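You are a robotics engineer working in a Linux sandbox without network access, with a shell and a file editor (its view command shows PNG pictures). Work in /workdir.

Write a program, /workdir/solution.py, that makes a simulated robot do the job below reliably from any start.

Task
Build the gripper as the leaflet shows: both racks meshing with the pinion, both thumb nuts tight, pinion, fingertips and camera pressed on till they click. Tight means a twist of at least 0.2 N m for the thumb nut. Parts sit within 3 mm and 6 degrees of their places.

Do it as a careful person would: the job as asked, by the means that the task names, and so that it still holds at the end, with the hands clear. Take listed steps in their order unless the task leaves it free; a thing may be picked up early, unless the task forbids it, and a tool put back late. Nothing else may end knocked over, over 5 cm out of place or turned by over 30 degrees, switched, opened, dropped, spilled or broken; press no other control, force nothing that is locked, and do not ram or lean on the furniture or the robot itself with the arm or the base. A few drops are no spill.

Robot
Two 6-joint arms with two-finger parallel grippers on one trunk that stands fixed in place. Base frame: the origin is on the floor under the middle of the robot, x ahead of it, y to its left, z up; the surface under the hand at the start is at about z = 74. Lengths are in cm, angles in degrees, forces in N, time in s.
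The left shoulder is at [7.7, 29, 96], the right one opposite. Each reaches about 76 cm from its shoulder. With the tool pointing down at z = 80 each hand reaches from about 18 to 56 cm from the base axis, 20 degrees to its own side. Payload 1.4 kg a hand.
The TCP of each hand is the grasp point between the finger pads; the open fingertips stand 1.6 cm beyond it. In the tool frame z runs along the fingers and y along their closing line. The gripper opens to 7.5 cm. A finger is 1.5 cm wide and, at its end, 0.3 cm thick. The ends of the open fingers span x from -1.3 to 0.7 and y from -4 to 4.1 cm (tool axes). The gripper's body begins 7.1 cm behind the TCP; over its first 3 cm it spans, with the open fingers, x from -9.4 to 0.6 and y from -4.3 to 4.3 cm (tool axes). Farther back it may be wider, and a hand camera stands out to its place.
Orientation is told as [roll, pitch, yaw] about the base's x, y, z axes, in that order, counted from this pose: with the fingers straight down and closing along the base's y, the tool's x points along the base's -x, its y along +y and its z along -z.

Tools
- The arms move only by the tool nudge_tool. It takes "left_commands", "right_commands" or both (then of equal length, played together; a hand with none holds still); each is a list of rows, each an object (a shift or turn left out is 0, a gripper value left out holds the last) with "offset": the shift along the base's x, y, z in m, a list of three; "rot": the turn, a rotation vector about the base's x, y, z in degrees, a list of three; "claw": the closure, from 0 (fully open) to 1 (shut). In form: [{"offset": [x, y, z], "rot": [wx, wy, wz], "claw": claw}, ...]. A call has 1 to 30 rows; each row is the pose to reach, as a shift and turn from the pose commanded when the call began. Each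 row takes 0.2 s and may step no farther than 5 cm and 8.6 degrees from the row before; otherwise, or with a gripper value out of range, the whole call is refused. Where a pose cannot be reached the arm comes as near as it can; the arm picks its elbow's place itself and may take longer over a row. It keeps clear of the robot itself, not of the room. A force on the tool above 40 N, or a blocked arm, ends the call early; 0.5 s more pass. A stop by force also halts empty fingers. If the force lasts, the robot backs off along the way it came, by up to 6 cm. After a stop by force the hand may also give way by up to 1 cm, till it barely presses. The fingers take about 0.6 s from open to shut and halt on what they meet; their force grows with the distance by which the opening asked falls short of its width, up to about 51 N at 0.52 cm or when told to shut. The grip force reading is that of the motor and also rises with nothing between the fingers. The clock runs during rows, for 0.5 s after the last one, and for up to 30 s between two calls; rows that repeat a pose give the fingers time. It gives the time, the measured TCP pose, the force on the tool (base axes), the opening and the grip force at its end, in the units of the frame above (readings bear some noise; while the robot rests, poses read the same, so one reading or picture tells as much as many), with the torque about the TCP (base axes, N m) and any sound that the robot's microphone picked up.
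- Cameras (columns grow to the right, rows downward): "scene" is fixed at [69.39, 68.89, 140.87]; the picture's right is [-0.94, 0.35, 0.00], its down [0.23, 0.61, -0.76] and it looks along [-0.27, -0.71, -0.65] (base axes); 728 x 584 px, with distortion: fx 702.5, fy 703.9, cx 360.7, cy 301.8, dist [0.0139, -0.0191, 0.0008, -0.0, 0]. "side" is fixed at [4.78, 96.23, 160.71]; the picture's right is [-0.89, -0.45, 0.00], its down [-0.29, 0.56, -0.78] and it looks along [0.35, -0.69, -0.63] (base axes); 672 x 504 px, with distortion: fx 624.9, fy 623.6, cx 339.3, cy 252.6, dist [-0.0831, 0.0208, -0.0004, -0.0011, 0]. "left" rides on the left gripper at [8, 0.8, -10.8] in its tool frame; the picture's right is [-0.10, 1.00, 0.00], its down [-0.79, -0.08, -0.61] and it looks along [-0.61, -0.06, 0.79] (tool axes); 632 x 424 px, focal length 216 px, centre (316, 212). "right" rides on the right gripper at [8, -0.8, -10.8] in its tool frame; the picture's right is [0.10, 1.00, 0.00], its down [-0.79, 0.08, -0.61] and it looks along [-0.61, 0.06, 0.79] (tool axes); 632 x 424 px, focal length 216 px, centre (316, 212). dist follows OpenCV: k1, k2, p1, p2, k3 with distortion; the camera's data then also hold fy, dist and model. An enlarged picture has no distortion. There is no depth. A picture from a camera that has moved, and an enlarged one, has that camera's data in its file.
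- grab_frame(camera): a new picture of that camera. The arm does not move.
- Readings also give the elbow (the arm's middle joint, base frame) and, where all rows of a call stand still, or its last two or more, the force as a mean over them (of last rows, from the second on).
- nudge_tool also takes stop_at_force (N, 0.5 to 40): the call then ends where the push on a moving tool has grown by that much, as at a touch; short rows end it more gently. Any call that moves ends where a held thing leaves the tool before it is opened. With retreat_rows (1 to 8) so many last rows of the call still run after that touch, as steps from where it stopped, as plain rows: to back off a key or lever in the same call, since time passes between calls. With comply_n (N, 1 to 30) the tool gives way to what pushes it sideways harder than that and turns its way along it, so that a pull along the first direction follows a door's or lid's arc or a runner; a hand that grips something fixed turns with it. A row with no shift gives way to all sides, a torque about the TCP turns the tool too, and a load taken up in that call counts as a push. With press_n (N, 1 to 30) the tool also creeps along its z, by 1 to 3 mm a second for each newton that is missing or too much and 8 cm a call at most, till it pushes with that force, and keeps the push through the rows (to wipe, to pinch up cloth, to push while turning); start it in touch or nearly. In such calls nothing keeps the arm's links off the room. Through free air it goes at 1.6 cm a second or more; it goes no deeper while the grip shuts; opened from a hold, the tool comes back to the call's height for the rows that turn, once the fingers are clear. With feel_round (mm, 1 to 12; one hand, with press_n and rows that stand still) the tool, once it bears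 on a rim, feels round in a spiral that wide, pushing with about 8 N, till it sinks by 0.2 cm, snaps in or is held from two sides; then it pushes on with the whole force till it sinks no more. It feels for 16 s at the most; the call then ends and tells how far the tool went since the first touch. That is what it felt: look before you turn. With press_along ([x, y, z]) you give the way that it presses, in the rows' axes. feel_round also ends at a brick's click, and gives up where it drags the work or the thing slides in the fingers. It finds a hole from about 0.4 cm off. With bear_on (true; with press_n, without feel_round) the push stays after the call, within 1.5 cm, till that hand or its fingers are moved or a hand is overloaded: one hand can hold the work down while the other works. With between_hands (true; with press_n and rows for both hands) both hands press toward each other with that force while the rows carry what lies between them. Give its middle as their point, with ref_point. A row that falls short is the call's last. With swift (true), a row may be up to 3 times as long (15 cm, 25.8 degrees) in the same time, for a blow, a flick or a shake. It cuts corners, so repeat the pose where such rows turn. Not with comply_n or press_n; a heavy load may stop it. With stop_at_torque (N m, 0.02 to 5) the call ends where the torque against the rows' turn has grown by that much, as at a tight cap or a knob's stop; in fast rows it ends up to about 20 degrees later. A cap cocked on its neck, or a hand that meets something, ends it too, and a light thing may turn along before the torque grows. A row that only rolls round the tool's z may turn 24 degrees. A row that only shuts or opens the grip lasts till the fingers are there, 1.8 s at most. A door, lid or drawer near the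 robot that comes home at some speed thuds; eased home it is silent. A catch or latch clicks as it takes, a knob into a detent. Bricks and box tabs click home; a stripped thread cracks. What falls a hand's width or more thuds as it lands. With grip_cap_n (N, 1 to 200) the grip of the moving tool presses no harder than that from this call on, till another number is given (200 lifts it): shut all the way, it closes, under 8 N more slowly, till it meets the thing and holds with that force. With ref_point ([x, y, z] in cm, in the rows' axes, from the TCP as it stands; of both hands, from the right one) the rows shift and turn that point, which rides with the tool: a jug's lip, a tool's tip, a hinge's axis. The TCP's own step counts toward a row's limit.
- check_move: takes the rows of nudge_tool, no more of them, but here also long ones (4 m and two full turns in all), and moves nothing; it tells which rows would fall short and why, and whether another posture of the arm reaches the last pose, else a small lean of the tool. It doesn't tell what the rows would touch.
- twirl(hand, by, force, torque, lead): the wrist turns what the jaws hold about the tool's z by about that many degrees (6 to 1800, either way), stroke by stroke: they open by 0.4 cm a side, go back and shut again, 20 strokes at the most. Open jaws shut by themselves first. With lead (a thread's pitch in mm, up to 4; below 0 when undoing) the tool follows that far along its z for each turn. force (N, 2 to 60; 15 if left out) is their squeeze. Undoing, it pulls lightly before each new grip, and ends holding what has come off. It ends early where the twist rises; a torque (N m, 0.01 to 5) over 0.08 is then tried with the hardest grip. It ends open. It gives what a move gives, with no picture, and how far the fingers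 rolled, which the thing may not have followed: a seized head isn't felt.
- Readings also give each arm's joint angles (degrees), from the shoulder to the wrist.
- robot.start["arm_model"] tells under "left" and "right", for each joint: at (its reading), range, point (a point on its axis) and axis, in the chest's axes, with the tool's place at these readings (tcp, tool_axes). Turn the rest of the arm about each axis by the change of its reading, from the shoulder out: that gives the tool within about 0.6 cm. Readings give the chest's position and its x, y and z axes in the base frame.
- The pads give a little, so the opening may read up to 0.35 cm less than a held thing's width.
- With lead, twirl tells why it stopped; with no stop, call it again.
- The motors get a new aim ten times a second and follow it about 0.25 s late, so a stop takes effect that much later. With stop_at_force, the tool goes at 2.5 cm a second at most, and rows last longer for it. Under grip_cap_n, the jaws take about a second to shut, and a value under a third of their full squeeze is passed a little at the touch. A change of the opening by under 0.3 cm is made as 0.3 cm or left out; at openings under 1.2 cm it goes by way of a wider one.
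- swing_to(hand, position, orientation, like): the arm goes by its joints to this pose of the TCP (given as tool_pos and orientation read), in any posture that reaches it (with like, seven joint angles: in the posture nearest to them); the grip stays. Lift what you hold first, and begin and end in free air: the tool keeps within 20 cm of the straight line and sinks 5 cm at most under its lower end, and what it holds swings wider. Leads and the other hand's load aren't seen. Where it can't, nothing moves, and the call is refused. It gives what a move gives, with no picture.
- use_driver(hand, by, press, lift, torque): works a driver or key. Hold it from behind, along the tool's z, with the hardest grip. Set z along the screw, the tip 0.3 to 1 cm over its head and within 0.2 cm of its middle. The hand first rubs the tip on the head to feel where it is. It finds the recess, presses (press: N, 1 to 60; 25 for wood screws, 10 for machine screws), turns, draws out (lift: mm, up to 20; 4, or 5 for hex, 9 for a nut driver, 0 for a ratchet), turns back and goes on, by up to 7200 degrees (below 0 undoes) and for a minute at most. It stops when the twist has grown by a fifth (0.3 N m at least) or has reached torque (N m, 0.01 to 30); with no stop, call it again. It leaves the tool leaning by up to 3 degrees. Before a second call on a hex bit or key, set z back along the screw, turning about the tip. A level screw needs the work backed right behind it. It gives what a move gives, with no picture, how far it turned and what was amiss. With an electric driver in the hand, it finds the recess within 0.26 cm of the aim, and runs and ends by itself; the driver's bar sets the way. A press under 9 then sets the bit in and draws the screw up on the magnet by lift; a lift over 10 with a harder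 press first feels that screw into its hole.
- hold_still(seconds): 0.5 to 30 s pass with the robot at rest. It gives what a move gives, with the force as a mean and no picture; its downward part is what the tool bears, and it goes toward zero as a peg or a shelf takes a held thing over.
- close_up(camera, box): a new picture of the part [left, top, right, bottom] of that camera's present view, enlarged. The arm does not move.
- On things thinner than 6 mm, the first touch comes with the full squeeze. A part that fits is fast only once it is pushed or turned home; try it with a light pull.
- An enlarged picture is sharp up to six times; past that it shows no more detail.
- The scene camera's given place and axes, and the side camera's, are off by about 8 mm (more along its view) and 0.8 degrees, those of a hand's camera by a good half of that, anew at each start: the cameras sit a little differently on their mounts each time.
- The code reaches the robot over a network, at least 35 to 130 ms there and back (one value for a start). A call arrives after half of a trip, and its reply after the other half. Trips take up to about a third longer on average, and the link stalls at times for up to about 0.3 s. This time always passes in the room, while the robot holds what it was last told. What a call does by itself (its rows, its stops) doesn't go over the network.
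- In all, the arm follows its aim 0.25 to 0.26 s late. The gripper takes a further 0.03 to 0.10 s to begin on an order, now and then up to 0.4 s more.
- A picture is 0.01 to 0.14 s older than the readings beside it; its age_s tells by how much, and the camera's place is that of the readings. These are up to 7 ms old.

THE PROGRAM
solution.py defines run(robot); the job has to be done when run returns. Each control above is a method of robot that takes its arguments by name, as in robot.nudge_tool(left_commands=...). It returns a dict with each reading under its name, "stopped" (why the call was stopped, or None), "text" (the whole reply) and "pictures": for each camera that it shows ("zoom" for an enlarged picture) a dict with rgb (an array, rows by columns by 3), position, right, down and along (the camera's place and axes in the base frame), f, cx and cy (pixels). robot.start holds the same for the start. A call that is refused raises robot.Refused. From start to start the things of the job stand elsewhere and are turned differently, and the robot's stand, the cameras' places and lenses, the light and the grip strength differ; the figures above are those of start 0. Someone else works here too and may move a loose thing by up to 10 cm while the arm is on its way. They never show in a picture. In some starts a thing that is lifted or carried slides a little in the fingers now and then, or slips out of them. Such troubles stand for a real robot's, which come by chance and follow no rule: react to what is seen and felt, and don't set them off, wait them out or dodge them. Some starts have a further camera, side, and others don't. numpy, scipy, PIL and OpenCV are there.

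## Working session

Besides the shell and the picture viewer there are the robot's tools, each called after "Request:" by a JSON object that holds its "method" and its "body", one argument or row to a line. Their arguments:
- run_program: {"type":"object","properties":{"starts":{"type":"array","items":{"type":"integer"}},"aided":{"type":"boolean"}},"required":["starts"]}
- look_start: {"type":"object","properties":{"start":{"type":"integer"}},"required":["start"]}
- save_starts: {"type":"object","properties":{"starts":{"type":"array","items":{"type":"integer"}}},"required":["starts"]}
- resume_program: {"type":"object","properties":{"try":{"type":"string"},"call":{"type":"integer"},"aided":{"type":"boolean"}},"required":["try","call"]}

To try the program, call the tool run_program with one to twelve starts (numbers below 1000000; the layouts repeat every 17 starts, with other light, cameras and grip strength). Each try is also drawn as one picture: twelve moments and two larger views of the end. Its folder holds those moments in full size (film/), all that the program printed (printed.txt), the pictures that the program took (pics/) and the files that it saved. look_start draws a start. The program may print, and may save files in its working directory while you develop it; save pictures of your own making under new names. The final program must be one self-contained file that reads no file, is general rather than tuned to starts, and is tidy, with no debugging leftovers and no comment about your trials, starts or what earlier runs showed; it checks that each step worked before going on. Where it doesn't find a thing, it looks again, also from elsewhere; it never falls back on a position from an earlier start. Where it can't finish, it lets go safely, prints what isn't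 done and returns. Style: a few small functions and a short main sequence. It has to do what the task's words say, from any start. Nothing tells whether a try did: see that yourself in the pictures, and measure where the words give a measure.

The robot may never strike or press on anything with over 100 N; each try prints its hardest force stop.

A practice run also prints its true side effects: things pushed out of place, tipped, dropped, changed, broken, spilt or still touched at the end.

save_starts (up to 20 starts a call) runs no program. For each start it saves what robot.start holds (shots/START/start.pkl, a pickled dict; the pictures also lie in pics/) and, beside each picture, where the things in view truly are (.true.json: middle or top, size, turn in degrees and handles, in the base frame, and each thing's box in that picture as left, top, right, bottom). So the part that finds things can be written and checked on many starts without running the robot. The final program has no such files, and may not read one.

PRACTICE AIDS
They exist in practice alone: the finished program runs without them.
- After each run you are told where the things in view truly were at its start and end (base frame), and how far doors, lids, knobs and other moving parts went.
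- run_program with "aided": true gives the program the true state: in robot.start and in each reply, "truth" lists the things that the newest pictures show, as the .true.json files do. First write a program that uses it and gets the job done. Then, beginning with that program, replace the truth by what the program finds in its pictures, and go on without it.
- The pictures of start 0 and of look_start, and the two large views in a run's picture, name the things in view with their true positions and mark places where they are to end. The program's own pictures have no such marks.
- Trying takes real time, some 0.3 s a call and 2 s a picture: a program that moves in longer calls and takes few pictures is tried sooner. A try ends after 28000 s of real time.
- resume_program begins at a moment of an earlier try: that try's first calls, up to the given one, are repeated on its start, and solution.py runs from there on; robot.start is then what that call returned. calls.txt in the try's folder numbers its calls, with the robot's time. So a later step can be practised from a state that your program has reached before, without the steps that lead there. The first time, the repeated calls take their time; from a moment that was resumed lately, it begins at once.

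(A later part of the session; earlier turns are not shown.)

```bash
cd /workdir && cat src/e_find.py src/f_plan.py
```

```text
# ---------------------------------------------------------------- finding things

def measure(arm, shapes, T, spread, slide=0.0, blockers=()):
    """Looks closely at a group of shapes that should be near pose T; gives its pose and a score."""
    picture = arm.look(np.vstack([apply(T @ at, shape.vertices) for shape, at in shapes]), 0.5 + slide)
    start = picture.slide(shapes, T, slide, blockers, level_=True)[0] if slide else T
    reaches = (24, 16, 12, 8, 5, 3, 2, 2)[2 * (spread[0] < 1):]
    return picture.fit(shapes, start, spread, reaches, blockers, start, np.eye(4))


def views_of(arm, point, count):
    """Arm postures, as unlike each other as can be, from which the camera sees the point well."""
    random, found = np.random.default_rng(0), []
    for _ in range(1500):
        at = [*point[:2], TABLE] + random.uniform([-22, -18, 14], [6, 18, 22])
        T = tool_pose(at, random.uniform(-130, 130), random.uniform(-25, 35))
        seen, q = apply(inv(T @ arm.mount), point), arm.angles(T)
        in_view = abs(seen[0]) < 0.6 * seen[2] and -0.55 * seen[2] < seen[1] < -0.05 * seen[2]
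        if in_view and np.linalg.norm(seen) < 36 and at[0] > 25 and arm.room(q) > 10 and q[2] > 45 * DEG:
            found.append(q)
    chosen = [min(found, key=lambda q: np.abs(q - arm.q).sum())]
    while len(chosen) < count:
        chosen.append(max(found, key=lambda q: np.linalg.norm((chosen - q) * [2, 2, 2, 1.5, 1.5, 0.7], axis=1).min()))
    return sorted(chosen, key=lambda q: q[5])


def adjust(arms, sightings, marks):
    """Fits the joints' offsets and the marks' places to sightings: (arm, angles, mark, its pose in the camera)."""
    def placed(x):
        return [pose([dx, dy, 0]) @ T @ spin(turn) for T, (dx, dy, turn) in zip(marks, x[12:].reshape(-1, 3))]

    def misfit(x):
        bias, places = dict(zip(arms, x[:12].reshape(2, 6))), placed(x)
        misses = [change(places[mark], arm.chain(q + bias[arm])[0] @ arm.mount @ seen) / np.repeat([0.12, 0.3 * DEG], 3)
                  for arm, q, mark, seen in sightings]
        return np.concatenate([*misses, x[:12] / (2 * DEG), x[12:] / 10])
    x = least_squares(misfit, np.r_[arms[0].bias, arms[1].bias, np.zeros(3 * len(marks))], loss="soft_l1", x_scale="jac").x
    arms[0].bias, arms[1].bias, marks[:] = x[:6], x[6:12], placed(x)


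def calibrate(table, arms, cover):
    """Finds each arm's joint offsets by looking at the cover plate from several postures."""
    sightings, marks = [], [cover.T]
    for arm in arms:
        make_way(table, arms, arm)
        for k, q in enumerate(views_of(arm, cover.middle, 7)):
            table.travel(arm, arm.tool(q))
            T, score = measure(arm, alone("cover"), marks[-1], [2, 2, 2, 0.06, 0.06, 0.1], 4 if k < 3 else 1.5)
            if score > 0.5:
                sightings.append((arm, arm.q, len(marks) - 1, inv(arm.lens.camera) @ T))
                adjust(arms, sightings, marks)
    cover.T = marks[-1]
# ---------------------------------------------------------------- choosing hands and grasps

# Where a part can be pinched: the closing axis, the width and the point.
GRIPS = dict(body=[(Y, 5.8, (0, 0, 2.5))],
             servo=[(Y, 2.0, (1, 0, 3.45))],
             pinion=[(Y, 2.7, (0, 0, 0.72))],
             bearing=[(Y, 2.2, (0, 0, 0.62))],
             rack=[(Y, 0.81, (1.79, 0, 3.7)), (X, 1.14, (1.79, 0, 3.7))],
             spacer=[(Y, 1.4, (0, 0, 1.5))],
             cover=[(Y, 5.8, (0, 0, 0.3))],
             nut=[(Y, 2.5, (0, 0, 0.85))],
             finger=[(X, 1.29, (0, 1.87, 2.8)), (Y, 1.77, (0, 1.87, 2.8))],
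             tip=[(Y, 2.28, (0, 0, 1.4))],
             camera=[(X, 2.2, (0, 0, 1.7))])
# In how many turns about its upright axis a part looks the same.
TURNS = dict(pinion=16, bearing=24, spacer=24, nut=24, cover=2, tip=2, camera=2)
STROKE = 180  # degrees by which a thumb nut is turned between two grips


def twins(name):
    count = TURNS.get(name, 1)
    return np.array([spin(360 * k / count) for k in range(count)])


def grasps(name):
    """The tool's poses in the part's frame, all round each closing axis, and the width held at each."""
    poses, widths = [], []
    for (axis, width, point), flip, angle in product(GRIPS[name], (1, -1), range(0, 360, 10)):
        along = spin(angle, axis)[:3, :3] @ (X if axis[2] else -Z)
        slant = abs((angle + 45) % 90 - 45) * DEG
        beyond = (0.5 - 0.6 * np.sin(slant)) / np.cos(slant)
        poses.append(pose(point + along * (beyond - 1.55), np.c_[np.cross(flip * axis, along), flip * axis, along]))
        widths.append(width)
    return np.array(poses), np.array(widths)


def laid(name, R, xy):
    """The part resting on the table with this orientation and with its middle over xy."""
    T, shape = pose(turn=R[:3, :3]), SHAPES[name]
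    return pose([*(xy - apply(T, shape.middle)[:2]), TABLE - apply(T, shape.vertices)[:, 2].min()]) @ T


def free_spots(table, thing):
    """Places in easy reach that are as far as can be from all other things."""
    grid = np.array(list(product(range(26, 52, 2), range(-36, 38, 2), [TABLE + 0.3])))
    gaps = np.min([other.shape.distance(apply(inv(other.T), grid)) for other in table.things(thing)], 0)
    gaps = np.minimum(gaps, cv2.distanceTransform((table.heights == 0).astype(np.uint8), cv2.DIST_L2, 3)[table.cell(grid)])
    spots = []
    while len(spots) < 12 and gaps.max() > thing.shape.radius + 1.5:
        spots.append(grid[gaps.argmax(), :2])
        gaps[np.linalg.norm(grid[:, :2] - spots[-1], axis=1) < 7] = 0
    return spots


def strain(arm, tools, lift):
    """How awkward these tool poses are for the arm, if it also has to rise from them; inf if out of reach."""
    cost = np.full(tools.shape[:-2], np.inf)
    lean = np.arccos(-tools[..., 2, 2].clip(-1, 1)) / DEG
    camera = tools[..., 0, :3] @ arm.mount[:3, 3] + tools[..., 0, 3]
    usable = (np.abs(tools[..., 2, 1]) < 0.15) & (lean < 62) & (camera > 17)
    low, high = arm.angles(tools[usable]), arm.angles(raised(tools[usable], lift))
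    room = np.minimum(arm.room(low), arm.room(high))
    stretch = np.nan_to_num(50 - np.minimum(low[:, 2], high[:, 2]) / DEG).clip(0)
    cost[usable] = np.where(room > 3, (lean[usable] / 30) ** 2 + ((16 - room).clip(0) / 10) ** 2 + (stretch / 20) ** 2, np.inf)
    return cost


def fits(table, thing, T, grasp, width, spare):
    """Whether the hand, opened wider than the part by `spare`, can come down round the part at pose T."""
    if thing.shape.distance(apply(grasp, hand_points(width + 0.2)[0])).min() < 0:
        return False
    points, room = hand_points(min(width + spare, OPEN))
    return all(table.clearance(apply(raised(T @ grasp, up), points), room, table.things(thing)) > 0
               and off_plank(raised(T @ grasp, 2 * up)) for up in (0, 1.5, 3))


def plan(table, arms, thing, seat):
    """The first move on the part's best way to its seat, which may lead by places on the table.

    Gives the arm, the part's pose (of those that look alike), the grasp, its width, where the part
    goes, and whether that is the seat.
    """
    name, (holds, widths) = thing.name, grasps(thing.name)
    upright, count = thing.T[2, 2] > 0.9, TURNS.get(name, 1)
    postures = [spin(yaw) for yaw in range(0, 360 // count, 30)]
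    postures += [] if upright else [spin(yaw) @ level(thing.T) for yaw in range(0, 360, 30)]
    places = [thing.T, *(laid(name, R, xy) for xy in free_spots(table, thing) for R in postures), seat]
    poses = np.array(places)[:, None] @ twins(name)
    tools = poses[:, :, None] @ holds
    cost = np.concatenate([strain(arm, tools, 6) for arm in arms], -1)
    hull = hand_points(3)[0][ConvexHull(hand_points(3)[0]).vertices]
    cost[np.tile((tools[..., 2, :3] @ hull.T).min(-1) + tools[..., 2, 3] < TABLE + 0.05, 2)] = np.inf
    cost[-1] *= 3
    if name == "nut":
        cost[-1][np.tile(tools[-1, ..., 2, 2] > -0.99, 2)] = np.inf
        cost[-1] = np.max([np.roll(cost[-1], k, 0) for k in range(STROKE // 15 + 1)], 0)
    checked = set()
    while True:
        best, rest = cost.min(1), np.r_[np.full(len(places) - 1, np.inf), 0]
        for _ in range(4):
            onward = (best + rest[:, None])[1:]
            total = best + onward.min(0) + 4
            rest[:-1] = total.min(1)[:-1]
        if rest[0] == np.inf:
            raise Trouble(f"no way to bring the {name} to its seat")
        stops, here = [], 0
        while here != len(places) - 1:
            g = total[here].argmin()
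            there = onward[:, g].argmin() + 1
            stops += [(k, cost[k, :, g].argmin(), g) for k in (here, there)]
            here = there
        for k, twin, g in set(stops) - checked:
            spare = 0.7 if k == len(places) - 1 else 1.6
            if not fits(table, thing, poses[k, twin], holds[g % len(holds)], widths[g % len(holds)], spare):
                cost[k, twin, g] = np.inf
        checked.update(stops)
        if all(cost[stop] < np.inf for stop in stops):
            (_, twin, g), (there, last_twin, _) = stops[:2]
            plan.info = rest[0], len(stops) // 2, len(checked)
            return (arms[g // len(holds)], poses[0, twin], holds[g % len(holds)], widths[g % len(holds)],
                    poses[there, last_twin], len(stops) == 2)


# ---------------------------------------------------------------- the leaflet's steps

# Each part, the earlier one that it goes on (0 is the body), and its seat in that one's frame.
RACK, STUD, BACK = pose([0.41, -1.875, 2.7]), pose([5.2, 0, 3.2]), spin(180)
STEPS = [("servo", 0, pose([0, 0, 0.5])), ("pinion", 1, pose([0, 0, 3.9])), ("bearing", 2, pose([0, 0, 1.0])),
         ("rack", 0, RACK), ("rack", 0, BACK @ RACK), ("spacer", 0, STUD), ("spacer", 0, BACK @ STUD),
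         ("cover", 0, pose([0, 0, 5.5])), ("nut", 0, raised(STUD, 2.95)), ("nut", 0, BACK @ raised(STUD, 2.95)),
         ("finger", 4, pose([1.79, 0, 3.45])), ("finger", 5, pose([1.79, 0, 3.45])),
         ("tip", 11, pose([0, 1.875, 4.0])), ("tip", 12, pose([0, 1.875, 4.0])), ("camera", 0, pose([0, -3.94, 1.72]))]
```

```bash
cd /workdir && cat src/g_job.py dev/hook.py solution.py build.py
```

```text
# ---------------------------------------------------------------- moving parts

def blockers_near(table, thing):
    return [(other.shape, other.T, 0.1) for other in table.things(thing)
            if np.linalg.norm(other.middle - thing.middle) < 14 and other not in table.stands]


def pick(table, arm, thing, grasp, width):
    """Takes the part from the table; gives it as held, with its pose in the tool frame."""
    shapes, blockers = alone(thing.name), blockers_near(table, thing)
    turn = 1e-3 if TURNS.get(thing.name) == 24 and thing.T[2, 2] > 0.9 else 0.1
    top = apply(thing.T, thing.shape.vertices)[:, 2].max() - apply(thing.T @ grasp, 1.55 * Z)[2]
    arm.opening = min(width + 1.8, OPEN)
    table.travel(arm, raised(thing.T @ grasp, top + 3.0))
    for height, slide in ((top + 0.6, 2.0), (0, 0.5)):
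        T, score = measure(arm, shapes, thing.T, [0.4, 0.4, 0.15, 0.006, 0.006, turn], slide, blockers)
        log("pick", thing.name, score, error(thing.T, T))
        if score < 0.3:
            raise Trouble(f"the {thing.name} is not where it was")
        thing.T = T
        arm.line(raised(T @ grasp, height))
    log("arrive", error(arm.tool(), thing.T @ grasp))
    arm.settle(thing.T @ grasp)
    log("settled", error(arm.tool(), thing.T @ grasp))
    arm.open_to(0)
    held = Thing(thing.name, inv(arm.tool()) @ thing.T)
    held.T = pose([0, -(held.T @ grasp)[1, 3], 0]) @ held.T
    log("gap", arm.gap, width)
    table.loose.remove(thing)
    arm.line(raised(arm.tool(), 3.5))
    T, score = measure(arm, shapes, arm.tool() @ held.T, [0.15, 0.15, 0.15, 0.03, 0.03, 0.03])
    log("held", score, change(held.T, inv(arm.tool()) @ T))
    held.T = inv(arm.tool()) @ T
    return held


# How far a built-in part may shift and turn in its seat.
PLAY = dict(servo=[0.04, 0.04, 0.01, 0.003, 0.003, 0.01], rack=[0.15, 0.03, 0.01, 0.005, 0.002, 0.005],
            finger=[0.1, 0.05, 0.01, 0.006, 0.006, 0.03], nut=[0.01, 0.01, 0.15, 0.002, 0.002, 0.001])


def refit(table, picture, k, blockers=()):
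    """Finds how the k-th built-in part sits within its play."""
    name, at = table.built[k]
    others = [(shape, table.body @ T, 0.0) for i, (shape, T) in enumerate(table.assembly()) if i != k]
    T, score = picture.fit(alone(name), table.body @ at, PLAY[name], (8, 5, 3, 2, 2), [*others, *blockers])
    log("refit", name, score, change(table.body @ at, T))
    if score > 0.35:
        table.built[k] = name, inv(table.body) @ T


def find_body(table, arm, held=None, slide=0.0):
    """Measures where the assembly stands, and the part in it that the held one goes on."""
    shapes, T = table.assembly(), table.body
    blockers = [(held.shape, arm.tool() @ held.T, 0.08)] if held else []
    picture = arm.look(np.vstack([apply(T @ at, shape.vertices) for shape, at in shapes]), 0.5 + slide)
    T = picture.slide(shapes, T, slide, blockers, level_=True)[0] if slide else T
    T, score = picture.fit(shapes, T, [0.5, 0.5, 0.25, 0.009, 0.009, 0.06], (16, 12, 8, 5, 3, 2, 2), blockers,
                           raised(level(T), TABLE - T[2, 3]))
    log("body", score, error(table.body, T))
    if score < 0.35:
        raise Trouble("the body is not where it was")
    table.body = T
    parent = STEPS[len(table.built) - 1][1] if held else 0
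    if table.built[parent][0] in PLAY:
        refit(table, picture, parent, blockers)
    return picture


def let_go(table, arm, held, width):
    """Opens the hand as far as there is room, and rises clear of the part; gives the part as it was left."""
    thing = Thing(held.name, arm.tool() @ held.T)
    spare = next((spare for spare in (1.8, 1.2) if fits(table, thing, thing.T, inv(held.T), width, spare)), 0.7)
    arm.open_to(width + spare)
    top = apply(thing.T, thing.shape.vertices)[:, 2].max() - apply(arm.tool(), 1.55 * Z)[2]
    arm.line(raised(arm.tool(), top + 2.5))
    return thing


def put_down(table, arm, held, width, goal):
    table.travel(arm, raised(goal @ inv(held.T), 2.5), held)
    arm.line(raised(goal @ inv(held.T), -0.1))
    log("put", error(arm.tool() @ held.T, goal))
    table.loose.append(let_go(table, arm, held, width))
    return table.loose[-1]


# How far above its seat a part meets what guides it.
ENTRY = dict(servo=2.65, pinion=0.48, bearing=0.8, rack=0.82, spacer=4.3, cover=2.0, nut=1.35, finger=1.35, tip=2.0, camera=1.1)
CLICKS = ("pinion", "tip", "camera")


def enter(table, arm, held):
    """Starts the held part into its guide."""
    round_, entry = TURNS.get(held.name) == 24, ENTRY[held.name]
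    for attempt, aside in enumerate([(0, 0), (0, 0), (1, 0), (-1, 0), (0, 1), (0, -1), (2, 0), (-2, 0), (0, 0)]):
        ahead = unit(arm.tool()[:3, 0] * [1, 1, 0])
        shift = pose(0.07 * (aside[0] * ahead + aside[1] * np.cross(Z, ahead)) + entry * Z)
        mouth = shift @ table.seat()
        miss, gap = arm.miss(held.T, mouth, round_)[1], (arm.tool() @ held.T)[2, 3] - mouth[2, 3]
        if attempt == 0 or np.abs(miss[:2]).max() > 0.35 or np.linalg.norm(miss[3:5]) > 2 * DEG:
            arc = arm.chain(arm.solve(mouth @ inv(held.T)) + arm.bias)[1][:3, 1]
            if gap < 1:
                arm.line(raised(mouth, 1.4) @ inv(held.T))
            arm.line(pose(arc / arc[2] * 0.45) @ mouth @ inv(held.T))
        find_body(table, arm, held)
        mouth = shift @ table.seat()
        tries = arm.trim(held.T, mouth, round_, 0.045)
        miss, gap = arm.miss(held.T, mouth, round_)[1], (arm.tool() @ held.T)[2, 3] - mouth[2, 3]
        arm.dip(gap + 0.55)
        sunk = mouth[2, 3] - (arm.tool() @ held.T)[2, 3]
        log("enter", aside, tries, miss, "gap", gap, "sunk", sunk, error(arm.tool() @ held.T, mouth), arm.sounds)
        if sunk > min(0.3, 0.4 * entry):
            return
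        arm.dip(-sunk - 0.45)
    raise Trouble(f"the {held.name} does not go in")


def tighten(arm, axis):
    """Turns the nut with the full grip while pressing the body on the table; tells whether it got tight."""
    arm.open_to(0)
    lead, path = arm.load(axis, 11), arm.round_about(arm.tool(), axis, -40, 1.5)
    arm.play([arm.q + lead / 2, arm.q + lead])
    try:
        arm.play(path + lead, stop_at_torque=TIGHT)
    except Trouble:
        return "torque" in arm.reply["stopped"]
    return False


TIGHT, THREAD, PITCH = 0.27, 0.65, 0.1


def screw_down(table, arm, held, width):
    """Runs the nut down its thread with a grip too light to turn the body, then tightens it."""
    seat, hold = inv(table.body) @ table.seat(), inv(held.T)
    heading, first_roll = level(arm.tool() @ held.T)[:3, :3], arm.q[5]
    table.built.append(("nut", raised(seat, THREAD)))
    low_strokes = 0
    for stroke in range(26):
        axis = (table.body @ seat)[:3, 3]
        if low_strokes and low_strokes % 2 == 0:
            if tighten(arm, axis):
                log("tight")
                return table.built.pop()
        else:
            arm.open_to(0, grip_cap_n=14)
            arm.follow(arm.round_about(arm.tool(), axis, -STROKE, 15, PITCH * STROKE / 360)[1:], 2.5, swift=True)
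            table.built[-1] = "nut", raised(table.built[-1][1], -PITCH * STROKE / 360)
        arm.open_to(width + 0.9, grip_cap_n=200)
        start = pose(axis + max(table.built[-1][1][2, 3] - seat[2, 3], 0) * Z, heading) @ hold
        arm.follow(arm.round_about(start, axis, (arm.q[5] - first_roll) / DEG, 20)[-2::-1], 2.8, swift=True)
        refit(table, find_body(table, arm), -1 % len(table.built))
        height = table.built[-1][1][2, 3] - seat[2, 3]
        low_strokes += height < 0.07
        log("stroke", stroke, height, low_strokes, true("nut"))
        arm.settle(pose((table.body @ seat)[:3, 3] + max(height, 0.05) * Z, heading) @ hold, (0.2, 0.2, 0.12))
    raise Trouble("the nut does not get tight")


def fit_in(table, arm, held, width, goal):
    """Brings the held part to its seat and leaves it there."""
    held.T = held.T @ inv(goal) @ table.seat()
    table.travel(arm, raised(table.seat() @ inv(held.T), ENTRY[held.name] + 2.5), held)
    find_body(table, arm, held, 1.5)
    checkpoint("hover", arm=arm.side, held=held, width=width)
    seat(table, arm, held, width)


def seat(table, arm, held, width):
    arm.sounds = ""
    enter(table, arm, held)
    checkpoint("entered", arm=arm.side, held=held, width=width)
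    if held.name == "nut":
        screw_down(table, arm, held, width)
    elif (arm.tool() @ held.T)[2, 3] - table.seat()[2, 3] > 0.25:
        arm.line(raised(table.seat(), -0.1) @ inv(held.T), 0.7)
    log("down", error(arm.tool() @ held.T, table.seat()))
    for force in (18, 28) if held.name in CLICKS else ():
        if "snap" not in arm.sounds:
            arm.press((arm.tool() @ held.T)[:3, 3], force)
            log("pressed", error(arm.tool() @ held.T, table.seat()))
    let_go(table, arm, held, width)
    at = inv(table.body) @ table.seat()
    table.built.append((held.name, at))
    picture = find_body(table, arm)
    T, score = measure(arm, alone(held.name), table.body @ at, [0.2, 0.2, 0.2, 0.03, 0.03, 0.1],
                       blockers=[(shape, table.body @ T, 0.0) for shape, T in table.assembly()[:-1]])
    log("seated", score, change(at, inv(table.body) @ T))
    if held.name in ("rack", "finger"):
        refit(table, picture, len(table.built) - 1)


def build_in(table, arms, name):
    thing = min((thing for thing in table.loose if thing.name == name), key=lambda thing: np.linalg.norm(thing.middle - table.body[:3, 3]))
    while True:
        arm, thing.T, grasp, width, goal, last = plan(table, arms, thing, table.seat())
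        log("==", name, arm.side, last, plan.info[1], "lean", np.arccos(-(thing.T @ grasp)[2, 2]) / DEG, np.arccos(-(goal @ grasp)[2, 2]) / DEG)
        make_way(table, arms, arm)
        held = pick(table, arm, thing, grasp, width)
        if last:
            return fit_in(table, arm, held, width, goal)
        thing = put_down(table, arm, held, width, goal)


def true(name):
    return ""


def checkpoint(*a, **k):
    pass


def log(*items):
    print(*(f"[{' '.join(f'{v:.1f}' for v in i * np.repeat([10, 1 / DEG], 3))}]" if np.shape(i) == (6,) else
            round(i, 2) if isinstance(i, float) else i for i in items), file=open('log.txt', 'a'))
"""development wrapper: records pictures, prints, and draws overlays"""
import sys,pickle,time,cv2,numpy as np,os
import main as M
np.set_printoptions(precision=2,suppress=True,linewidth=200)
NAMES={'gripper body':'body','servo':'servo','ball bearing':'bearing','cover plate':'cover','gear rack':'rack','black spacer':'spacer','gripper finger':'finger','brass pinion':'pinion','thumb nut':'nut','rubber fingertip':'tip','wrist camera':'camera'}
def draw(pic,items,gamma=.7,k=1,crop=False,text=''):
    im=cv2.resize((255*(pic.rgb[...,::-1]/255.)**gamma).astype(np.uint8),None,fx=k,fy=k,interpolation=cv2.INTER_CUBIC);U=[np.zeros((0,2))]
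    for i,(shape,T) in enumerate(items):
        P,uv,N=pic.edges(shape,T,[(s,t,.02) for j,(s,t) in enumerate(items) if j!=i]);U.append(uv)
        if not len(P): continue
        d,w=pic.steps(uv,N,2)
        for p,ok in zip((uv+.5)*k-.5,(np.abs(d)<1.3)&(w>0)): cv2.circle(im,tuple(np.round(p*16).astype(int)),10,(0,255,255) if ok else (255,0,255),-1,cv2.LINE_AA,4)
    U=np.vstack(U)*k
    if crop and len(U): a=np.maximum(U.min(0)-25,0).astype(int);b=(U.max(0)+25).astype(int);im=im[a[1]:b[1],a[0]:b[0]].copy()
    cv2.putText(im,text,(3,14),0,.45,(255,255,255),1,cv2.LINE_AA);return im
def pack(pic): return dict(rgb=pic.rgb,f=pic.f,cx=pic.centre[0]+.5,cy=pic.centre[1]+.5,right=pic.camera[:3,0],down=pic.camera[:3,1],along=pic.camera[:3,2],position=pic.camera[:3,3])
import json,glob
def true_pose(t):
    n=NAMES[t['name']];yaw=t['yaw']+dict(rack=180,finger=180,tip=255).get(n,0)
    R=M.spin(yaw)
    if t['tilt']>45 or (n in('tip','camera') and t['foot_top_z'][1]-t['foot_top_z'][0]<2): R=R@(M.spin(90,M.Y) if n=='tip' else M.spin(90,M.X))
    return n,M.raised(M.laid(n,R,np.array(t['centre'][:2])),t['foot_top_z'][0]-74)
def true_things(s):
    th={}
    for f in glob.glob(f'/workdir/shots/{s%17}/pics/*.true.json'):
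        for t in json.load(open(f))['things']: th[(t['name'],tuple(t['centre']))]=t
    return list(th.values())
def true_table(things):
    tb=M.Table()
    for t in things:
        n,T=true_pose(t)
        if n=='body': tb.body=T;continue
        tb.loose.append(M.Thing(n,T))
        if n in M.STANDS: tb.stands.append(M.Thing('stand',T,M.STANDS[n][1]))
    return tb
class Fake:
    def __init__(s,n): s.start=pickle.load(open(f'/workdir/shots/{n}/start.pkl','rb'))
def show(T):
    l=np.degrees(np.arccos(np.clip(abs(T[2,2]),0,1)));return '(%.2f %.2f %.2f y%.1f t%.1f)'%(*T[:3,3],np.degrees(np.arctan2(T[1,0],T[0,0])),l)
def err(e): return '[%.1f %.1f %.1f mm|%.1f %.1f %.1f]'%(*(e[:3]*10),*np.degrees(e[3:]))
import copy
class Proxy:
    "counts calls, keeps the last truth"
    def __init__(s,robot,n=0): s._r=robot;s.start=robot.start;s.n=n;s.truth=robot.start.get('truth',[]);s.last=robot.start;s.pics=0
    def __getattr__(s,k):
        if k.startswith('_'): raise AttributeError(k)
        f=getattr(s._r,k)
        def g(**a):
            s.n+=1;r=f(**a);s.last=r;s.pics+=k in('close_up','grab_frame')
            if r.get('truth'): s.truth=r['truth']
            with open('replies.txt','a') as o: o.write(f"#{s.n} {k} {({x:y for x,y in a.items() if 'commands' not in x})} rows={len(a.get('left_commands',a.get('right_commands',[])))}\n{r['text']}\n")
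            return r
        return g
def save(fn,robot,state):
    for a in state['arms']: a.robot=None
    pickle.dump((robot.n,state),open(fn,'wb'))
    for a in state['arms']: a.robot=robot
    print('saved',fn,'call',robot.n)
def load(fn,robot):
    n,state=pickle.load(open(fn,'rb'));robot=Proxy(robot,n)
    for a in state['arms']: a.robot=robot
    return robot,state
def start_no(): return int(os.getcwd().split('start')[-1].split('_')[0])
FITS=[]
_fit=M.Picture.fit
def fit(self,shapes,T,*a,**k):
    r=_fit(self,shapes,T,*a,**k)
    if KEEP[0]: FITS.append((self,shapes,r[0],r[1]))
    return r
KEEP=[False];M.Picture.fit=fit
def sheet(fn='fits.png',n=4,w=380,sel=slice(None)):
    from plot import grid
    ims=[]
    for i,(p,sh,T,sc) in list(enumerate(FITS))[sel]:
        im=draw(p,[(s,T@at) for s,at in sh],crop=True)[::-1,::-1];k=min(w/im.shape[1],w*.75/im.shape[0]);im=cv2.resize(im,None,fx=k,fy=k,interpolation=cv2.INTER_AREA)
        cv2.putText(im,f'{i} {sc:.2f}',(3,14),0,.45,(255,255,255),1,cv2.LINE_AA);ims.append(im)
    if ims: grid(ims,n,fn)
def rel(robot,name,near=None):
    "true centre of a part in the body frame"
    b=[t for t in robot.truth if t['name']=='gripper body']
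    if not b: return None
    B=true_pose(b[0])[1];o=[]
    for t in robot.truth:
        if NAMES.get(t['name'])==name:
            c=M.apply(M.inv(B),np.array(t['centre']))
            if np.linalg.norm(c[:2])<9: o.append('(%.2f %.2f foot %.1f top %.1f yaw %.0f tilt %.0f)'%(c[0],c[1],t['foot_top_z'][0]-74,t['foot_top_z'][1]-74,(t['yaw']-b[0]['yaw']+180)%360-180,t['tilt']))
    return ' '.join(o)+' body %s %s'%(b[0]['centre'],b[0]['yaw'])
def extra(r):
    import re
    return ' | '.join(l for l in r['text'].splitlines() if not re.match(r'(left_|right_|chest|left joints|right joints)',l))
def window(robot,tb,arm,held,at,rim,n=14,spread=.09,round_=False,gap=.35,seed=0):
    "pecks at random offsets; prints the offset in the seat's axes and how deep it went"
    rng=np.random.default_rng(seed);out=[]
    for i in range(n):
        off=M.pose([*(rng.uniform(-spread,spread,2)*(i>0)),0])
        tgt=lambda:M.raised(tb.body@at@off,rim)
        step,miss=arm.miss(held.T,tgt(),round_);h=(arm.tool()@held.T)[2,3]-tgt()[2,3]
        e=M.error(arm.tool()@held.T,tgt())
        if np.abs(miss[:2]).max()>.35 or np.linalg.norm(e[3:5])>.03 or h<.12 or h>1.0:
            arm.line(M.raised(tgt()@M.inv(held.T),1.3));J=arm.jacobian()[:3,1]
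            arm.line(M.pose(J/J[2]*gap)@tgt()@M.inv(held.T));print('  re-approach',err(arm.miss(held.T,tgt(),round_)[1]))
        M.find_body(tb,arm,held)
        k=arm.trim(held.T,tgt(),round_);R=(tb.body@at)[:3,:3]
        step,miss=arm.miss(held.T,M.raised(tb.body@at,rim),round_);h=(arm.tool()@held.T)[2,3]-tgt()[2,3];q0=arm.q
        arm.dip(h+.5);e=M.error(arm.tool()@held.T,M.raised(tb.body@at,rim));dq=np.degrees(arm.q-q0)
        print(i,'trims',k,'off %5.2f %5.2f mm yaw %.1f h %.1f -> sunk %.1f at %.1f %.1f'%(*(-10*R.T@miss[:3])[:2],-np.degrees(miss[5]),h*10,e[2]*10,*(-10*R.T@e[:3])[:2]),dq.round(1),extra(robot.last)[9:])
        if e[2]>.15: arm.line(M.raised(tb.body@at@M.inv(held.T),rim+gap+.1))
        else: arm.dip(-(e[2]+gap))
class Session:
    "state of a development run, with checkpoints"
    def __init__(s,robot,fn=None):
        s.t0=time.time();KEEP[0]=True
        if fn: s.robot,S=load('/workdir/runs/'+fn,robot);s.__dict__.update(S)
        else:
            s.robot=robot=Proxy(robot);s.arms=[M.Arm(robot,h) for h in('left','right')];s.table=tb=true_table(true_things(start_no()));s.step=0;s.extra={}
            [a.find_mount() for a in s.arms]
            cover=[t for t in tb.loose if t.name=='cover'][0];T0=cover.T
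            M.calibrate(tb,s.arms,cover);D=cover.T@M.inv(T0)
            for t in tb.loose+tb.stands:
                if t is not cover: t.T=D@t.T
            tb.body=D@tb.body;FITS.clear()
        M.checkpoint=s.checkpoint;M.true=lambda n:rel(s.robot,n)
    def checkpoint(s,tag,**k):
        for a in s.arms: a.robot=None;a.reply=None
        pickle.dump((s.robot.n,dict(arms=s.arms,table=s.table,step=s.step,extra=k)),open(f'{s.step}{tag}_{s.robot.n}.pkl','wb'))
        for a in s.arms: a.robot=s.robot
    def arm(s): return s.arms[s.extra['arm']=='right']
    def steps(s,end):
        try:
            if s.extra:
                e=s.extra;M.seat(s.table,s.arm(),e['held'],e['width']);M.log('TRUE',rel(s.robot,e['held'].name));s.step+=1
            while s.step<end:
                s.checkpoint('begin');name=M.STEPS[s.step][0]
                M.build_in(s.table,s.arms,name);M.log('TRUE',rel(s.robot,name),'real %.0f'%(time.time()-s.t0));s.step+=1
            s.checkpoint('begin')
        except M.Trouble as e: print('TROUBLE',e,rel(s.robot,M.STEPS[s.step][0]))
        finally: sheet(n=6,w=250,sel=slice(-36,None))
import sys; sys.path.insert(0,'/workdir/dev')
from hook import *
from main import *
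def viewpoint(arms,point,used=()):
    best=None
    for arm in arms:
        for yaw,lean,h in product(range(-120,121,30),(-10,10,30),(13,17)):
            R=tool_pose([0,0,0],yaw,lean);cam=R@arm.mount
            ray=cam[:3,:3]@unit(np.array([0,-.25,1.]))
            camz=TABLE+h+cam[2,3];T=pose(point+ray*(camz-point[2])/ray[2]-cam[:3,3])@R
            q=arm.angles(T)
            if arm.room(q)<5 or T[0,3]>52 or (T@arm.mount)[0,3]<19 or not off_plank(T): continue
            c=(camz-point[2])/-ray[2]/10+3*abs(np.arccos(-ray[2])-.7)+np.abs(q-arm.q).sum()*.2+sum(3*max(0,ray@u-.3) for u in used)
            if best is None or c<best[0]: best=c,arm,T,ray
    return best
def run(robot):
    t0=time.time();robot=Proxy(robot);arms=[Arm(robot,h) for h in('left','right')];tb=true_table(true_things(start_no()))
    [a.find_mount() for a in arms];wide=[];zoom=[]
    for arm,ys in zip(arms,((46,22),(-2,-26))):
        make_way(tb,arms,arm)
        for (x,lean),y in zip(((29,-12),(44,12),(44,12),(29,-12)),(ys[0],ys[0],ys[1],ys[1])):
            tb.travel(arm,tool_pose([x,y,TABLE+20],0,lean));p=arm.look();wide.append((arm,arm.q,p))
    cover=[t for t in tb.loose if t.name=='cover'][0];T0=cover.T
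    SG=[];_adj=M.adjust;_me=M.measure
    def adj(a,sg,m): SG[:]=[(x[0].side,)+x[1:] for x in sg];_adj(a,sg,m)
    def me(*a,**k):
        r=_me(*a,**k);SC.append(round(r[1],2));return r
    SC=[];M.adjust=adj;M.measure=me
    calibrate(tb,arms[::-1],cover);D=cover.T@inv(T0)
    for t in tb.loose+tb.stands:
        if t is not cover: t.T=D@t.T
    tb.body=D@tb.body;t1=time.time()
    W=[]
    for arm,q,p in wide:
        raw=p.camera;p.camera=arm.tool(q)@arm.mount;W.append(dict(pic=pack(p),tool=arm.tool(q),raw=raw))
    things=tb.loose+[Thing('body',tb.body)];used={id(t):[] for t in things}
    for rnd in range(2):
      for t in sorted(things,key=lambda t:t.middle[1]*(2*rnd-1)):
        if rnd and t.name not in('tip','camera','nut'): continue
        b=viewpoint(arms,t.middle,used[id(t)])
        if b is None: print('no view',t.name,t.middle);continue
        _,arm,T,ray=b;used[id(t)].append(ray);make_way(tb,arms,arm);tb.travel(arm,T)
        p=arm.look(t.middle+np.array(list(product((-1,1),repeat=3)))*t.shape.radius*.6,1.5);zoom.append(dict(pic=pack(p),tool=arm.tool(),name=t.name,T=t.T,gap=arm.gap))
    pickle.dump(dict(wide=W,zoom=zoom,things=[(t.name,t.T) for t in things],D=D,SG=SG,SC=SC,T0=T0,mounts=[a.mount for a in arms],bias=[a.bias for a in arms]),open(f'/workdir/data/s{start_no()}.pkl','wb'))
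    print('real %.0f %.0f'%(t1-t0,time.time()-t1),SC,err(error(T0,cover.T)))
import glob,sys
s='\n\n'.join(open(f).read().rstrip('\n')+'\n' for f in sorted(glob.glob('/workdir/src/*.py')))
open('/workdir/dev/main.py','w').write(s)
if sys.argv[1:]==['final']: open('/workdir/solution.py','w').write(s)
```

View /workdir/leaflet.png

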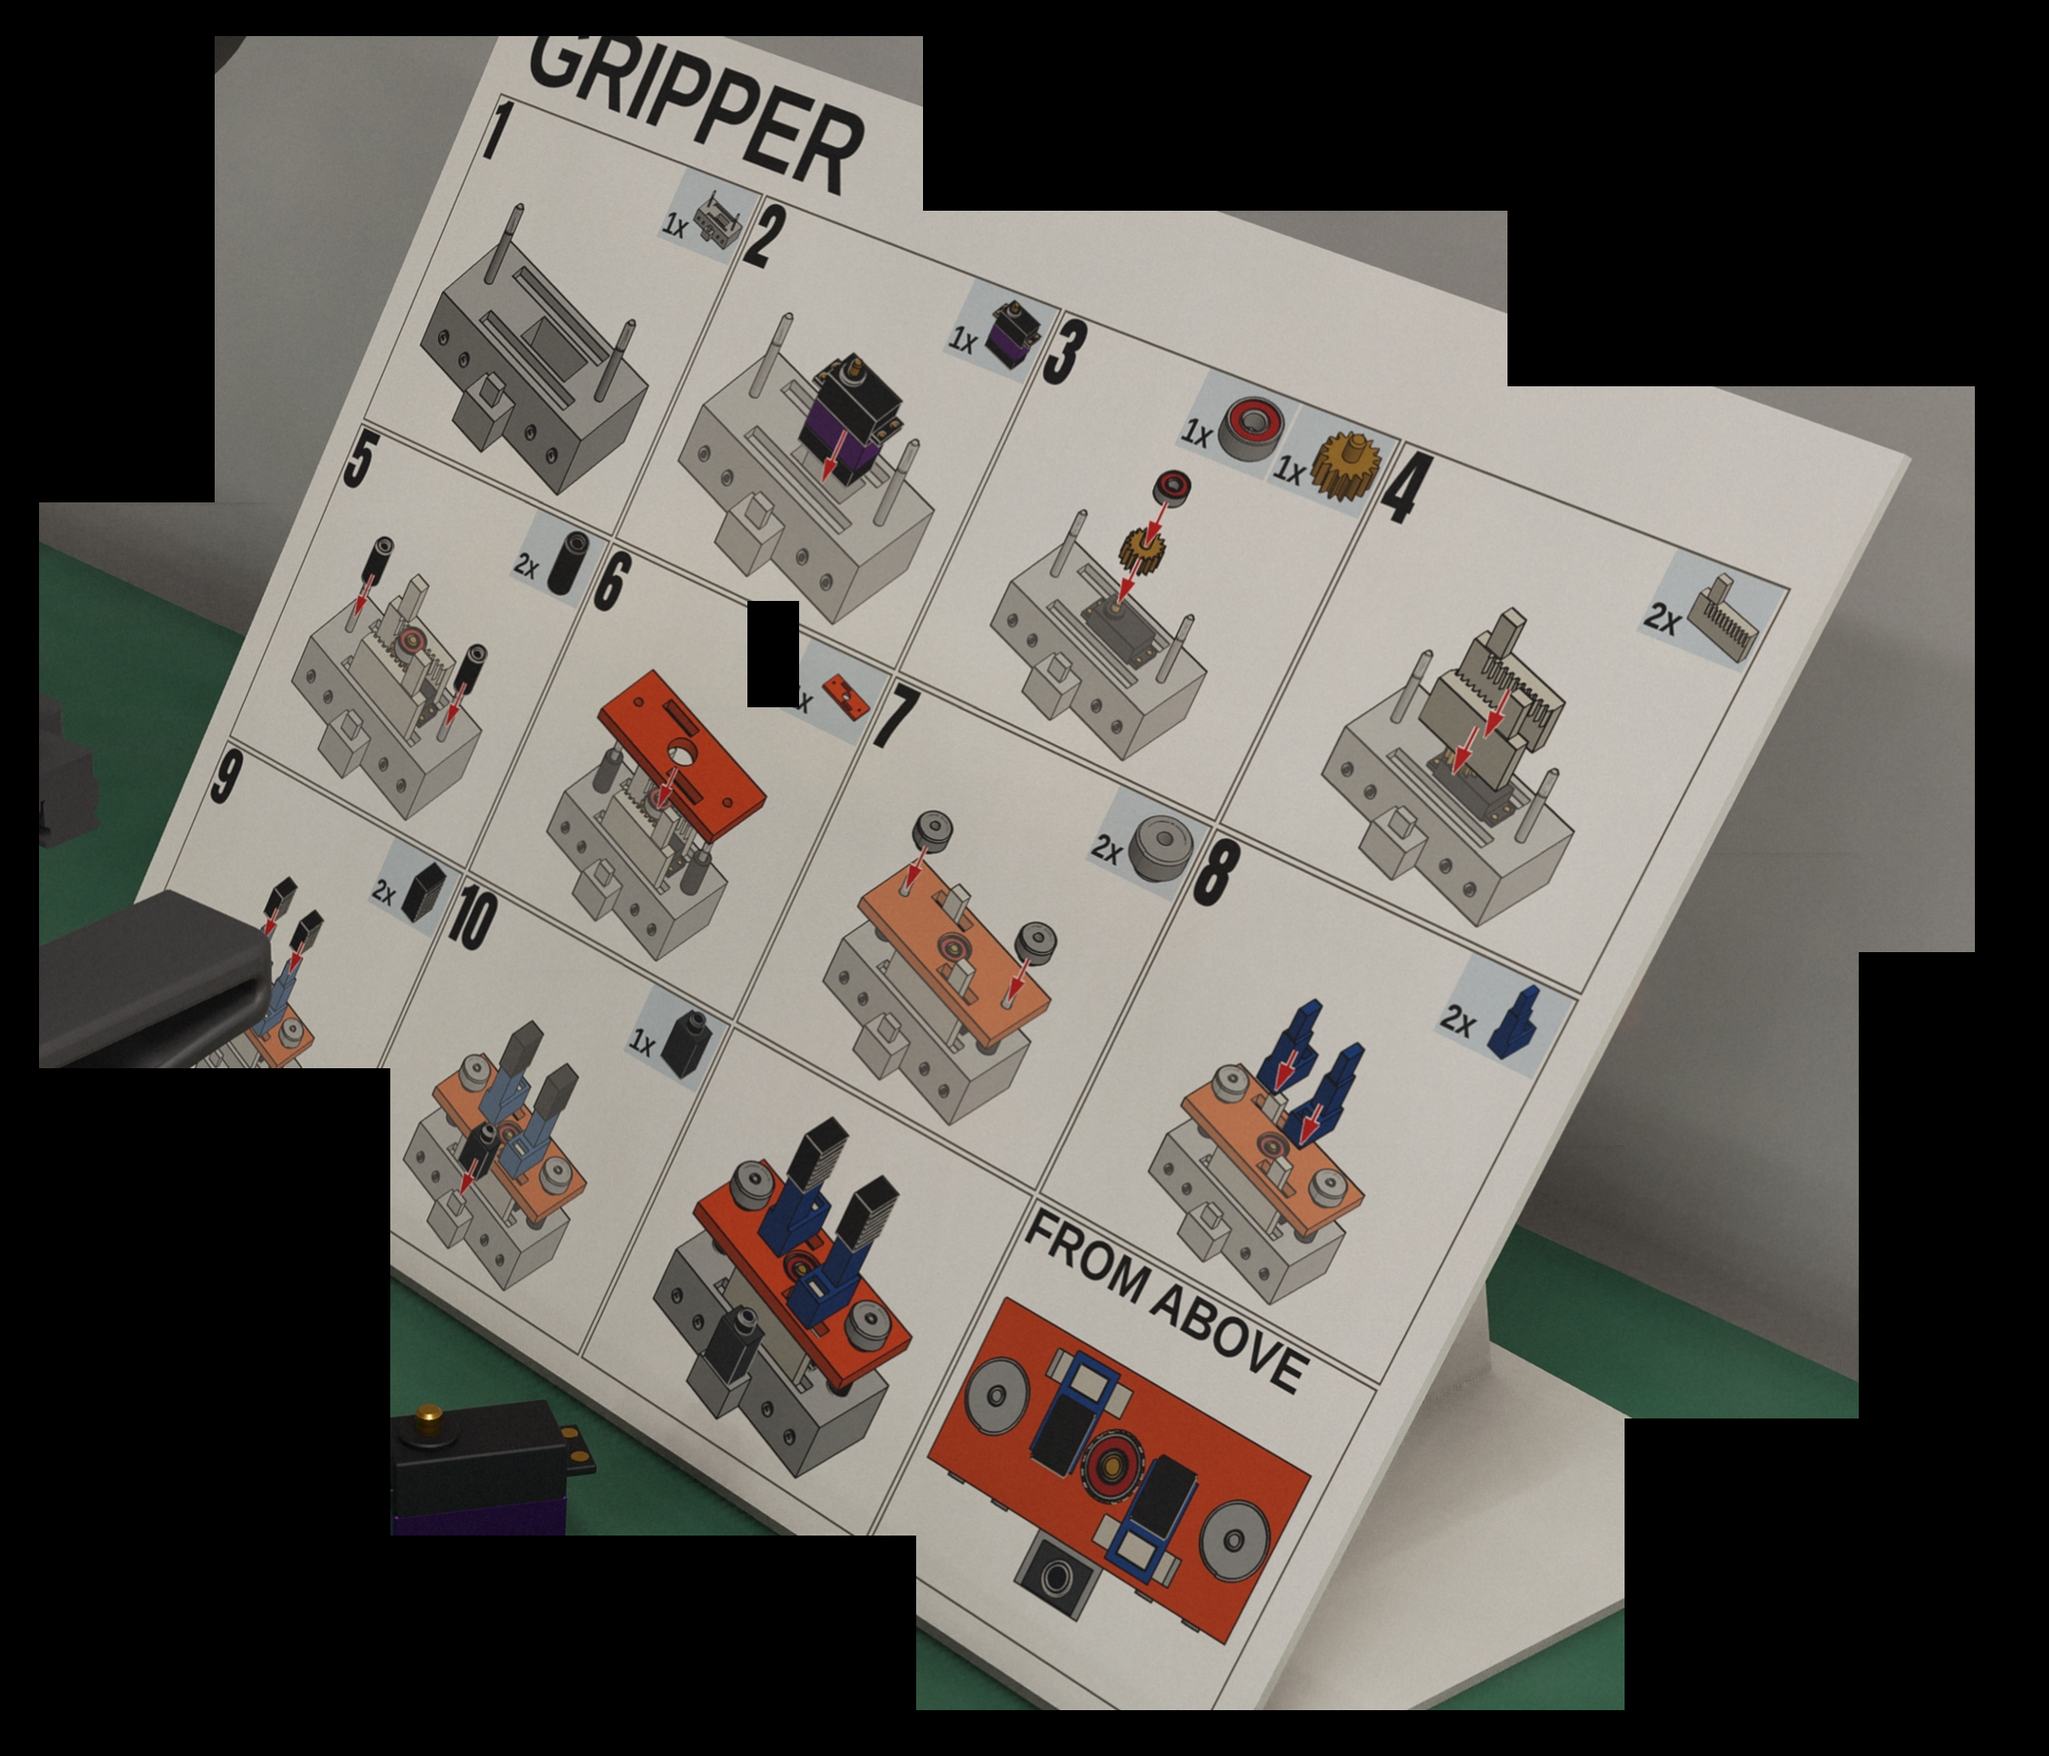

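View /workdir/start0/pics/000_scene.png

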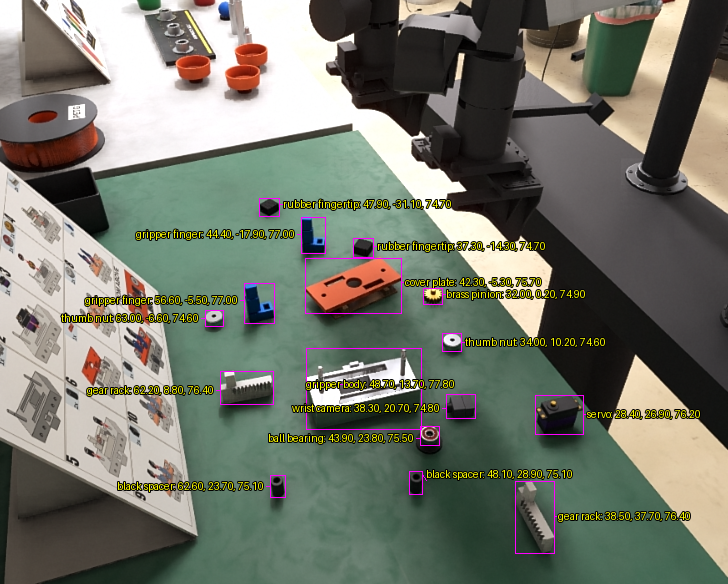

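```bash
cd /workdir && cat dev/plot.py dev/topview.py; ls runs | tail -20; ls runs/033_start8; tail -30 runs/033_start8/printed.txt; tail -60 runs/033_start8/replies.txt | cut -c1-250
```

```text
import numpy as np,cv2
def panel(series,w=420,h=300,title='',xl=None,yl=None,line=False):
    im=np.full((h,w,3),255,np.uint8)
    X=np.concatenate([np.asarray(s[0],float) for s in series]);Y=np.concatenate([np.asarray(s[1],float) for s in series])
    xl=xl or (X.min(),X.max());yl=yl or (Y.min(),Y.max())
    f=lambda x,y:(int(35+(x-xl[0])/(xl[1]-xl[0]+1e-9)*(w-45)),int(h-18-(y-yl[0])/(yl[1]-yl[0]+1e-9)*(h-35)))
    for ax,l in enumerate((xl,yl)):
        st=10**np.floor(np.log10((l[1]-l[0]+1e-9)/3));st*=[1,2,5][int(np.searchsorted([7,15],(l[1]-l[0])/st))]
        for t in np.arange(np.ceil(l[0]/st)*st,l[1]+1e-9,st):
            a,b=(f(t,yl[0]),f(t,yl[1])) if ax==0 else (f(xl[0],t),f(xl[1],t))
            cv2.line(im,a,b,(220,220,220));cv2.putText(im,'%g'%round(t,6),(a[0]-8,h-4) if ax==0 else (0,a[1]+4),0,.35,(0,0,0))
    for s,c in zip(series,[(255,0,0),(0,0,255),(0,150,0),(0,140,255),(200,0,200),(0,0,0)]*3):
        P=[f(x,y) for x,y in zip(*s)]
        for p in P: cv2.circle(im,p,2,c,-1)
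        if line: cv2.polylines(im,[np.array(P)],0,c)
    cv2.putText(im,title,(40,12),0,.45,(0,0,0));return im
def grid(ims,n,fn='/workdir/m.png'):
    h=max(i.shape[0] for i in ims);w=max(i.shape[1] for i in ims)
    ims=[cv2.copyMakeBorder(i,0,h-i.shape[0],0,w-i.shape[1],0) for i in ims];ims+=[ims[0]*0]*(-len(ims)%n)
    cv2.imwrite(fn,np.vstack([np.hstack(ims[i:i+n]) for i in range(0,len(ims),n)]))
from hook import *
from plot import grid
ims=[]
for s in range(17):
    st=Fake(s).start;d=st['pictures']['scene'];p=M.Picture(d)
    k=2.6;xs=np.arange(95,5,-1/k);ys=np.arange(70,-70,-1/k)
    P=np.stack([*np.meshgrid(xs,ys,indexing='ij'),np.full((len(xs),len(ys)),74.)],-1)
    im=cv2.remap(p.rgb[...,::-1],p.pixels(P).astype(np.float32),None,cv2.INTER_LINEAR)
    im=(255*(im/255.)**.7).astype(np.uint8)
    for t in true_things(s): cv2.circle(im,(int((70-t['centre'][1])*k),int((95-t['centre'][0])*k)),2,(0,255,255),-1)
    for x in(30,60): cv2.line(im,(0,int((95-x)*k)),(12,int((95-x)*k)),(0,0,255))
    cv2.putText(im,'%d cam %s'%(s,np.round(d['position']).astype(int)),(3,12),0,.4,(255,255,255));ims.append(im)
grid(ims,4)
028_start7
029_start7
030_start7
031_start7
032_start10
032_start11
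032_start2
032_start4
033_start0
033_start1
033_start10
033_start12
033_start13
033_start14
033_start15
033_start3
033_start5
033_start6
033_start8
033_start9
calls.txt
film
film.png
pics
printed.txt
replies.txt
solution.py
  File "<frozen runpy>", line 88, in _run_code
  File "solution.py", line 29, in run
    calibrate(tb,arms[::-1],cover);D=cover.T@inv(T0)
    ~~~~~~~~~^^^^^^^^^^^^^^^^^^^^^
  File "/workdir/dev/main.py", line 797, in calibrate
    table.travel(arm, arm.tool(q))
    ~~~~~~~~~~~~^^^^^^^^^^^^^^^^^^
  File "/workdir/dev/main.py", line 739, in travel
    arm.follow(path)
    ~~~~~~~~~~^^^^^^
  File "/workdir/dev/main.py", line 545, in follow
    self.play([path[0] + lead[0], *(path[1:] + lead), path[-1] + lead[-1], path[-1]], pace, **options)
    ~~~~~~~~~^^^^^^^^^^^^^^^^^^^^^^^^^^^^^^^^^^^^^^^^^^^^^^^^^^^^^^^^^^^^^^^^^^^^^^^^^^^^^^^^^^^^^^^^^
  File "/workdir/dev/main.py", line 522, in play
    self.anchor()
    ~~~~~~~~~~~^^
  File "/workdir/dev/main.py", line 533, in anchor
    self.read(self.robot.swing_to(hand=self.side, position=self.aim[:3, 3].tolist(), orientation=angles.tolist()))
              ~~~~~~~~~~~~~~~~~~~^^^^^^^^^^^^^^^^^^^^^^^^^^^^^^^^^^^^^^^^^^^^^^^^^^^^^^^^^^^^^^^^^^^^^^^^^^^^^^^^
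  File "/workdir/dev/hook.py", line 49, in g
    s.n+=1;r=f(**a);s.last=r;s.pics+=k in('close_up','grab_frame')
             ~^^^^^
           ~~~~~~~~~~~~^^
Refused: it found no way there; nothing moved
left_finger_gap: 7.5
left_grip_force: 0.1
left_joint angles: [-59.6, 1.3, 0.0, 102.2, 66.3, 90.1, 0.4]
left_elbow: [7.31, 32.2, 122.41]
right_tool_pos: [39.91, 0.17, 90.35]
right_orientation: [-0.3, 7.1, 129.6]
right_wrist_force: [-0.7, 0.3, 0.4]
right_torque: [0.02, 0.06, -0.05]
right_finger_gap: 7.5
right_grip_force: 0.1
right_joint angles: [49.7, 45.7, 0.0, 59.7, 75.5, 97.0, -79.8]
right_elbow: [19.5, -14.1, 114.4]
right joints allow a turn about the tool's z of: [70.0, -30.0]
chest position: [0.0, -0.0, 96.01]
chest axes: [[1.0, 0.0, 0.0], [0.0, 1.0, 0.0], [0.0, 0.0, 1.0]]
#26 close_up {'camera': 'right', 'box': [218, 35, 520, 238]} rows=0
2.09 times; it has an f, cx and cy of its own
#27 nudge_tool {} rows=30
t: 63.0
left_tool_pos: [20.07, 53.94, 98.06]
left_orientation: [0.1, -10.2, 59.9]
left_wrist_force: [-0.6, 0.0, -0.4]
left_torque: [-0.03, 0.03, 0.0]
left_finger_gap: 7.5
left_grip_force: 0.0
left_joint angles: [-59.6, 1.3, 0.0, 102.2, 66.2, 90.1, 0.4]
left_elbow: [7.31, 32.2, 122.41]
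right_tool_pos: [28.51, -18.38, 103.02]
right_orientation: [-19.7, -46.0, 52.6]
right_wrist_force: [0.6, 3.0, 3.9]
right_torque: [-0.13, 0.09, -0.03]
right_finger_gap: 7.5
right_grip_force: 0.1
right_joint angles: [33.0, -39.0, 0.0, 130.4, 39.6, 95.1, -13.5]
right_elbow: [-6.32, -38.02, 116.48]
right joints allow a turn about the tool's z of: [140.0, -110.0]
chest position: [0.0, -0.0, 96.01]
chest axes: [[1.0, 0.0, 0.0], [0.0, 1.0, 0.0], [0.0, 0.0, 1.0]]
#28 nudge_tool {} rows=17
t: 64.8
left_tool_pos: [20.07, 53.94, 98.06]
left_orientation: [0.1, -10.2, 59.9]
left_wrist_force: [0.4, 0.0, 0.5]
left_torque: [-0.05, 0.03, -0.01]
left_finger_gap: 7.5
left_grip_force: 0.0
left_joint angles: [-59.6, 1.3, 0.0, 102.2, 66.2, 90.1, 0.4]
left_elbow: [7.31, 32.2, 122.41]
right_tool_pos: [26.47, -20.13, 97.89]
right_orientation: [3.6, -56.3, 18.5]
right_wrist_force: [-0.5, 3.0, 4.0]
right_torque: [-0.17, 0.05, -0.01]
right_finger_gap: 7.5
right_grip_force: 0.0
right_joint angles: [27.8, -55.5, 0.0, 150.3, 28.9, 94.2, 5.2]
right_elbow: [-11.51, -39.2, 111.0]
right hand out of reach, approached as far as the arm can: row 6 (row 6: the arm would meet the robot's body; short by 0.4 cm and 2.0 degrees)
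right joints allow a turn about the tool's z of: [120.0, -130.0]
chest position: [0.0, -0.0, 96.01]
chest axes: [[1.0, 0.0, 0.0], [0.0, 1.0, 0.0], [0.0, 0.0, 1.0]]
```

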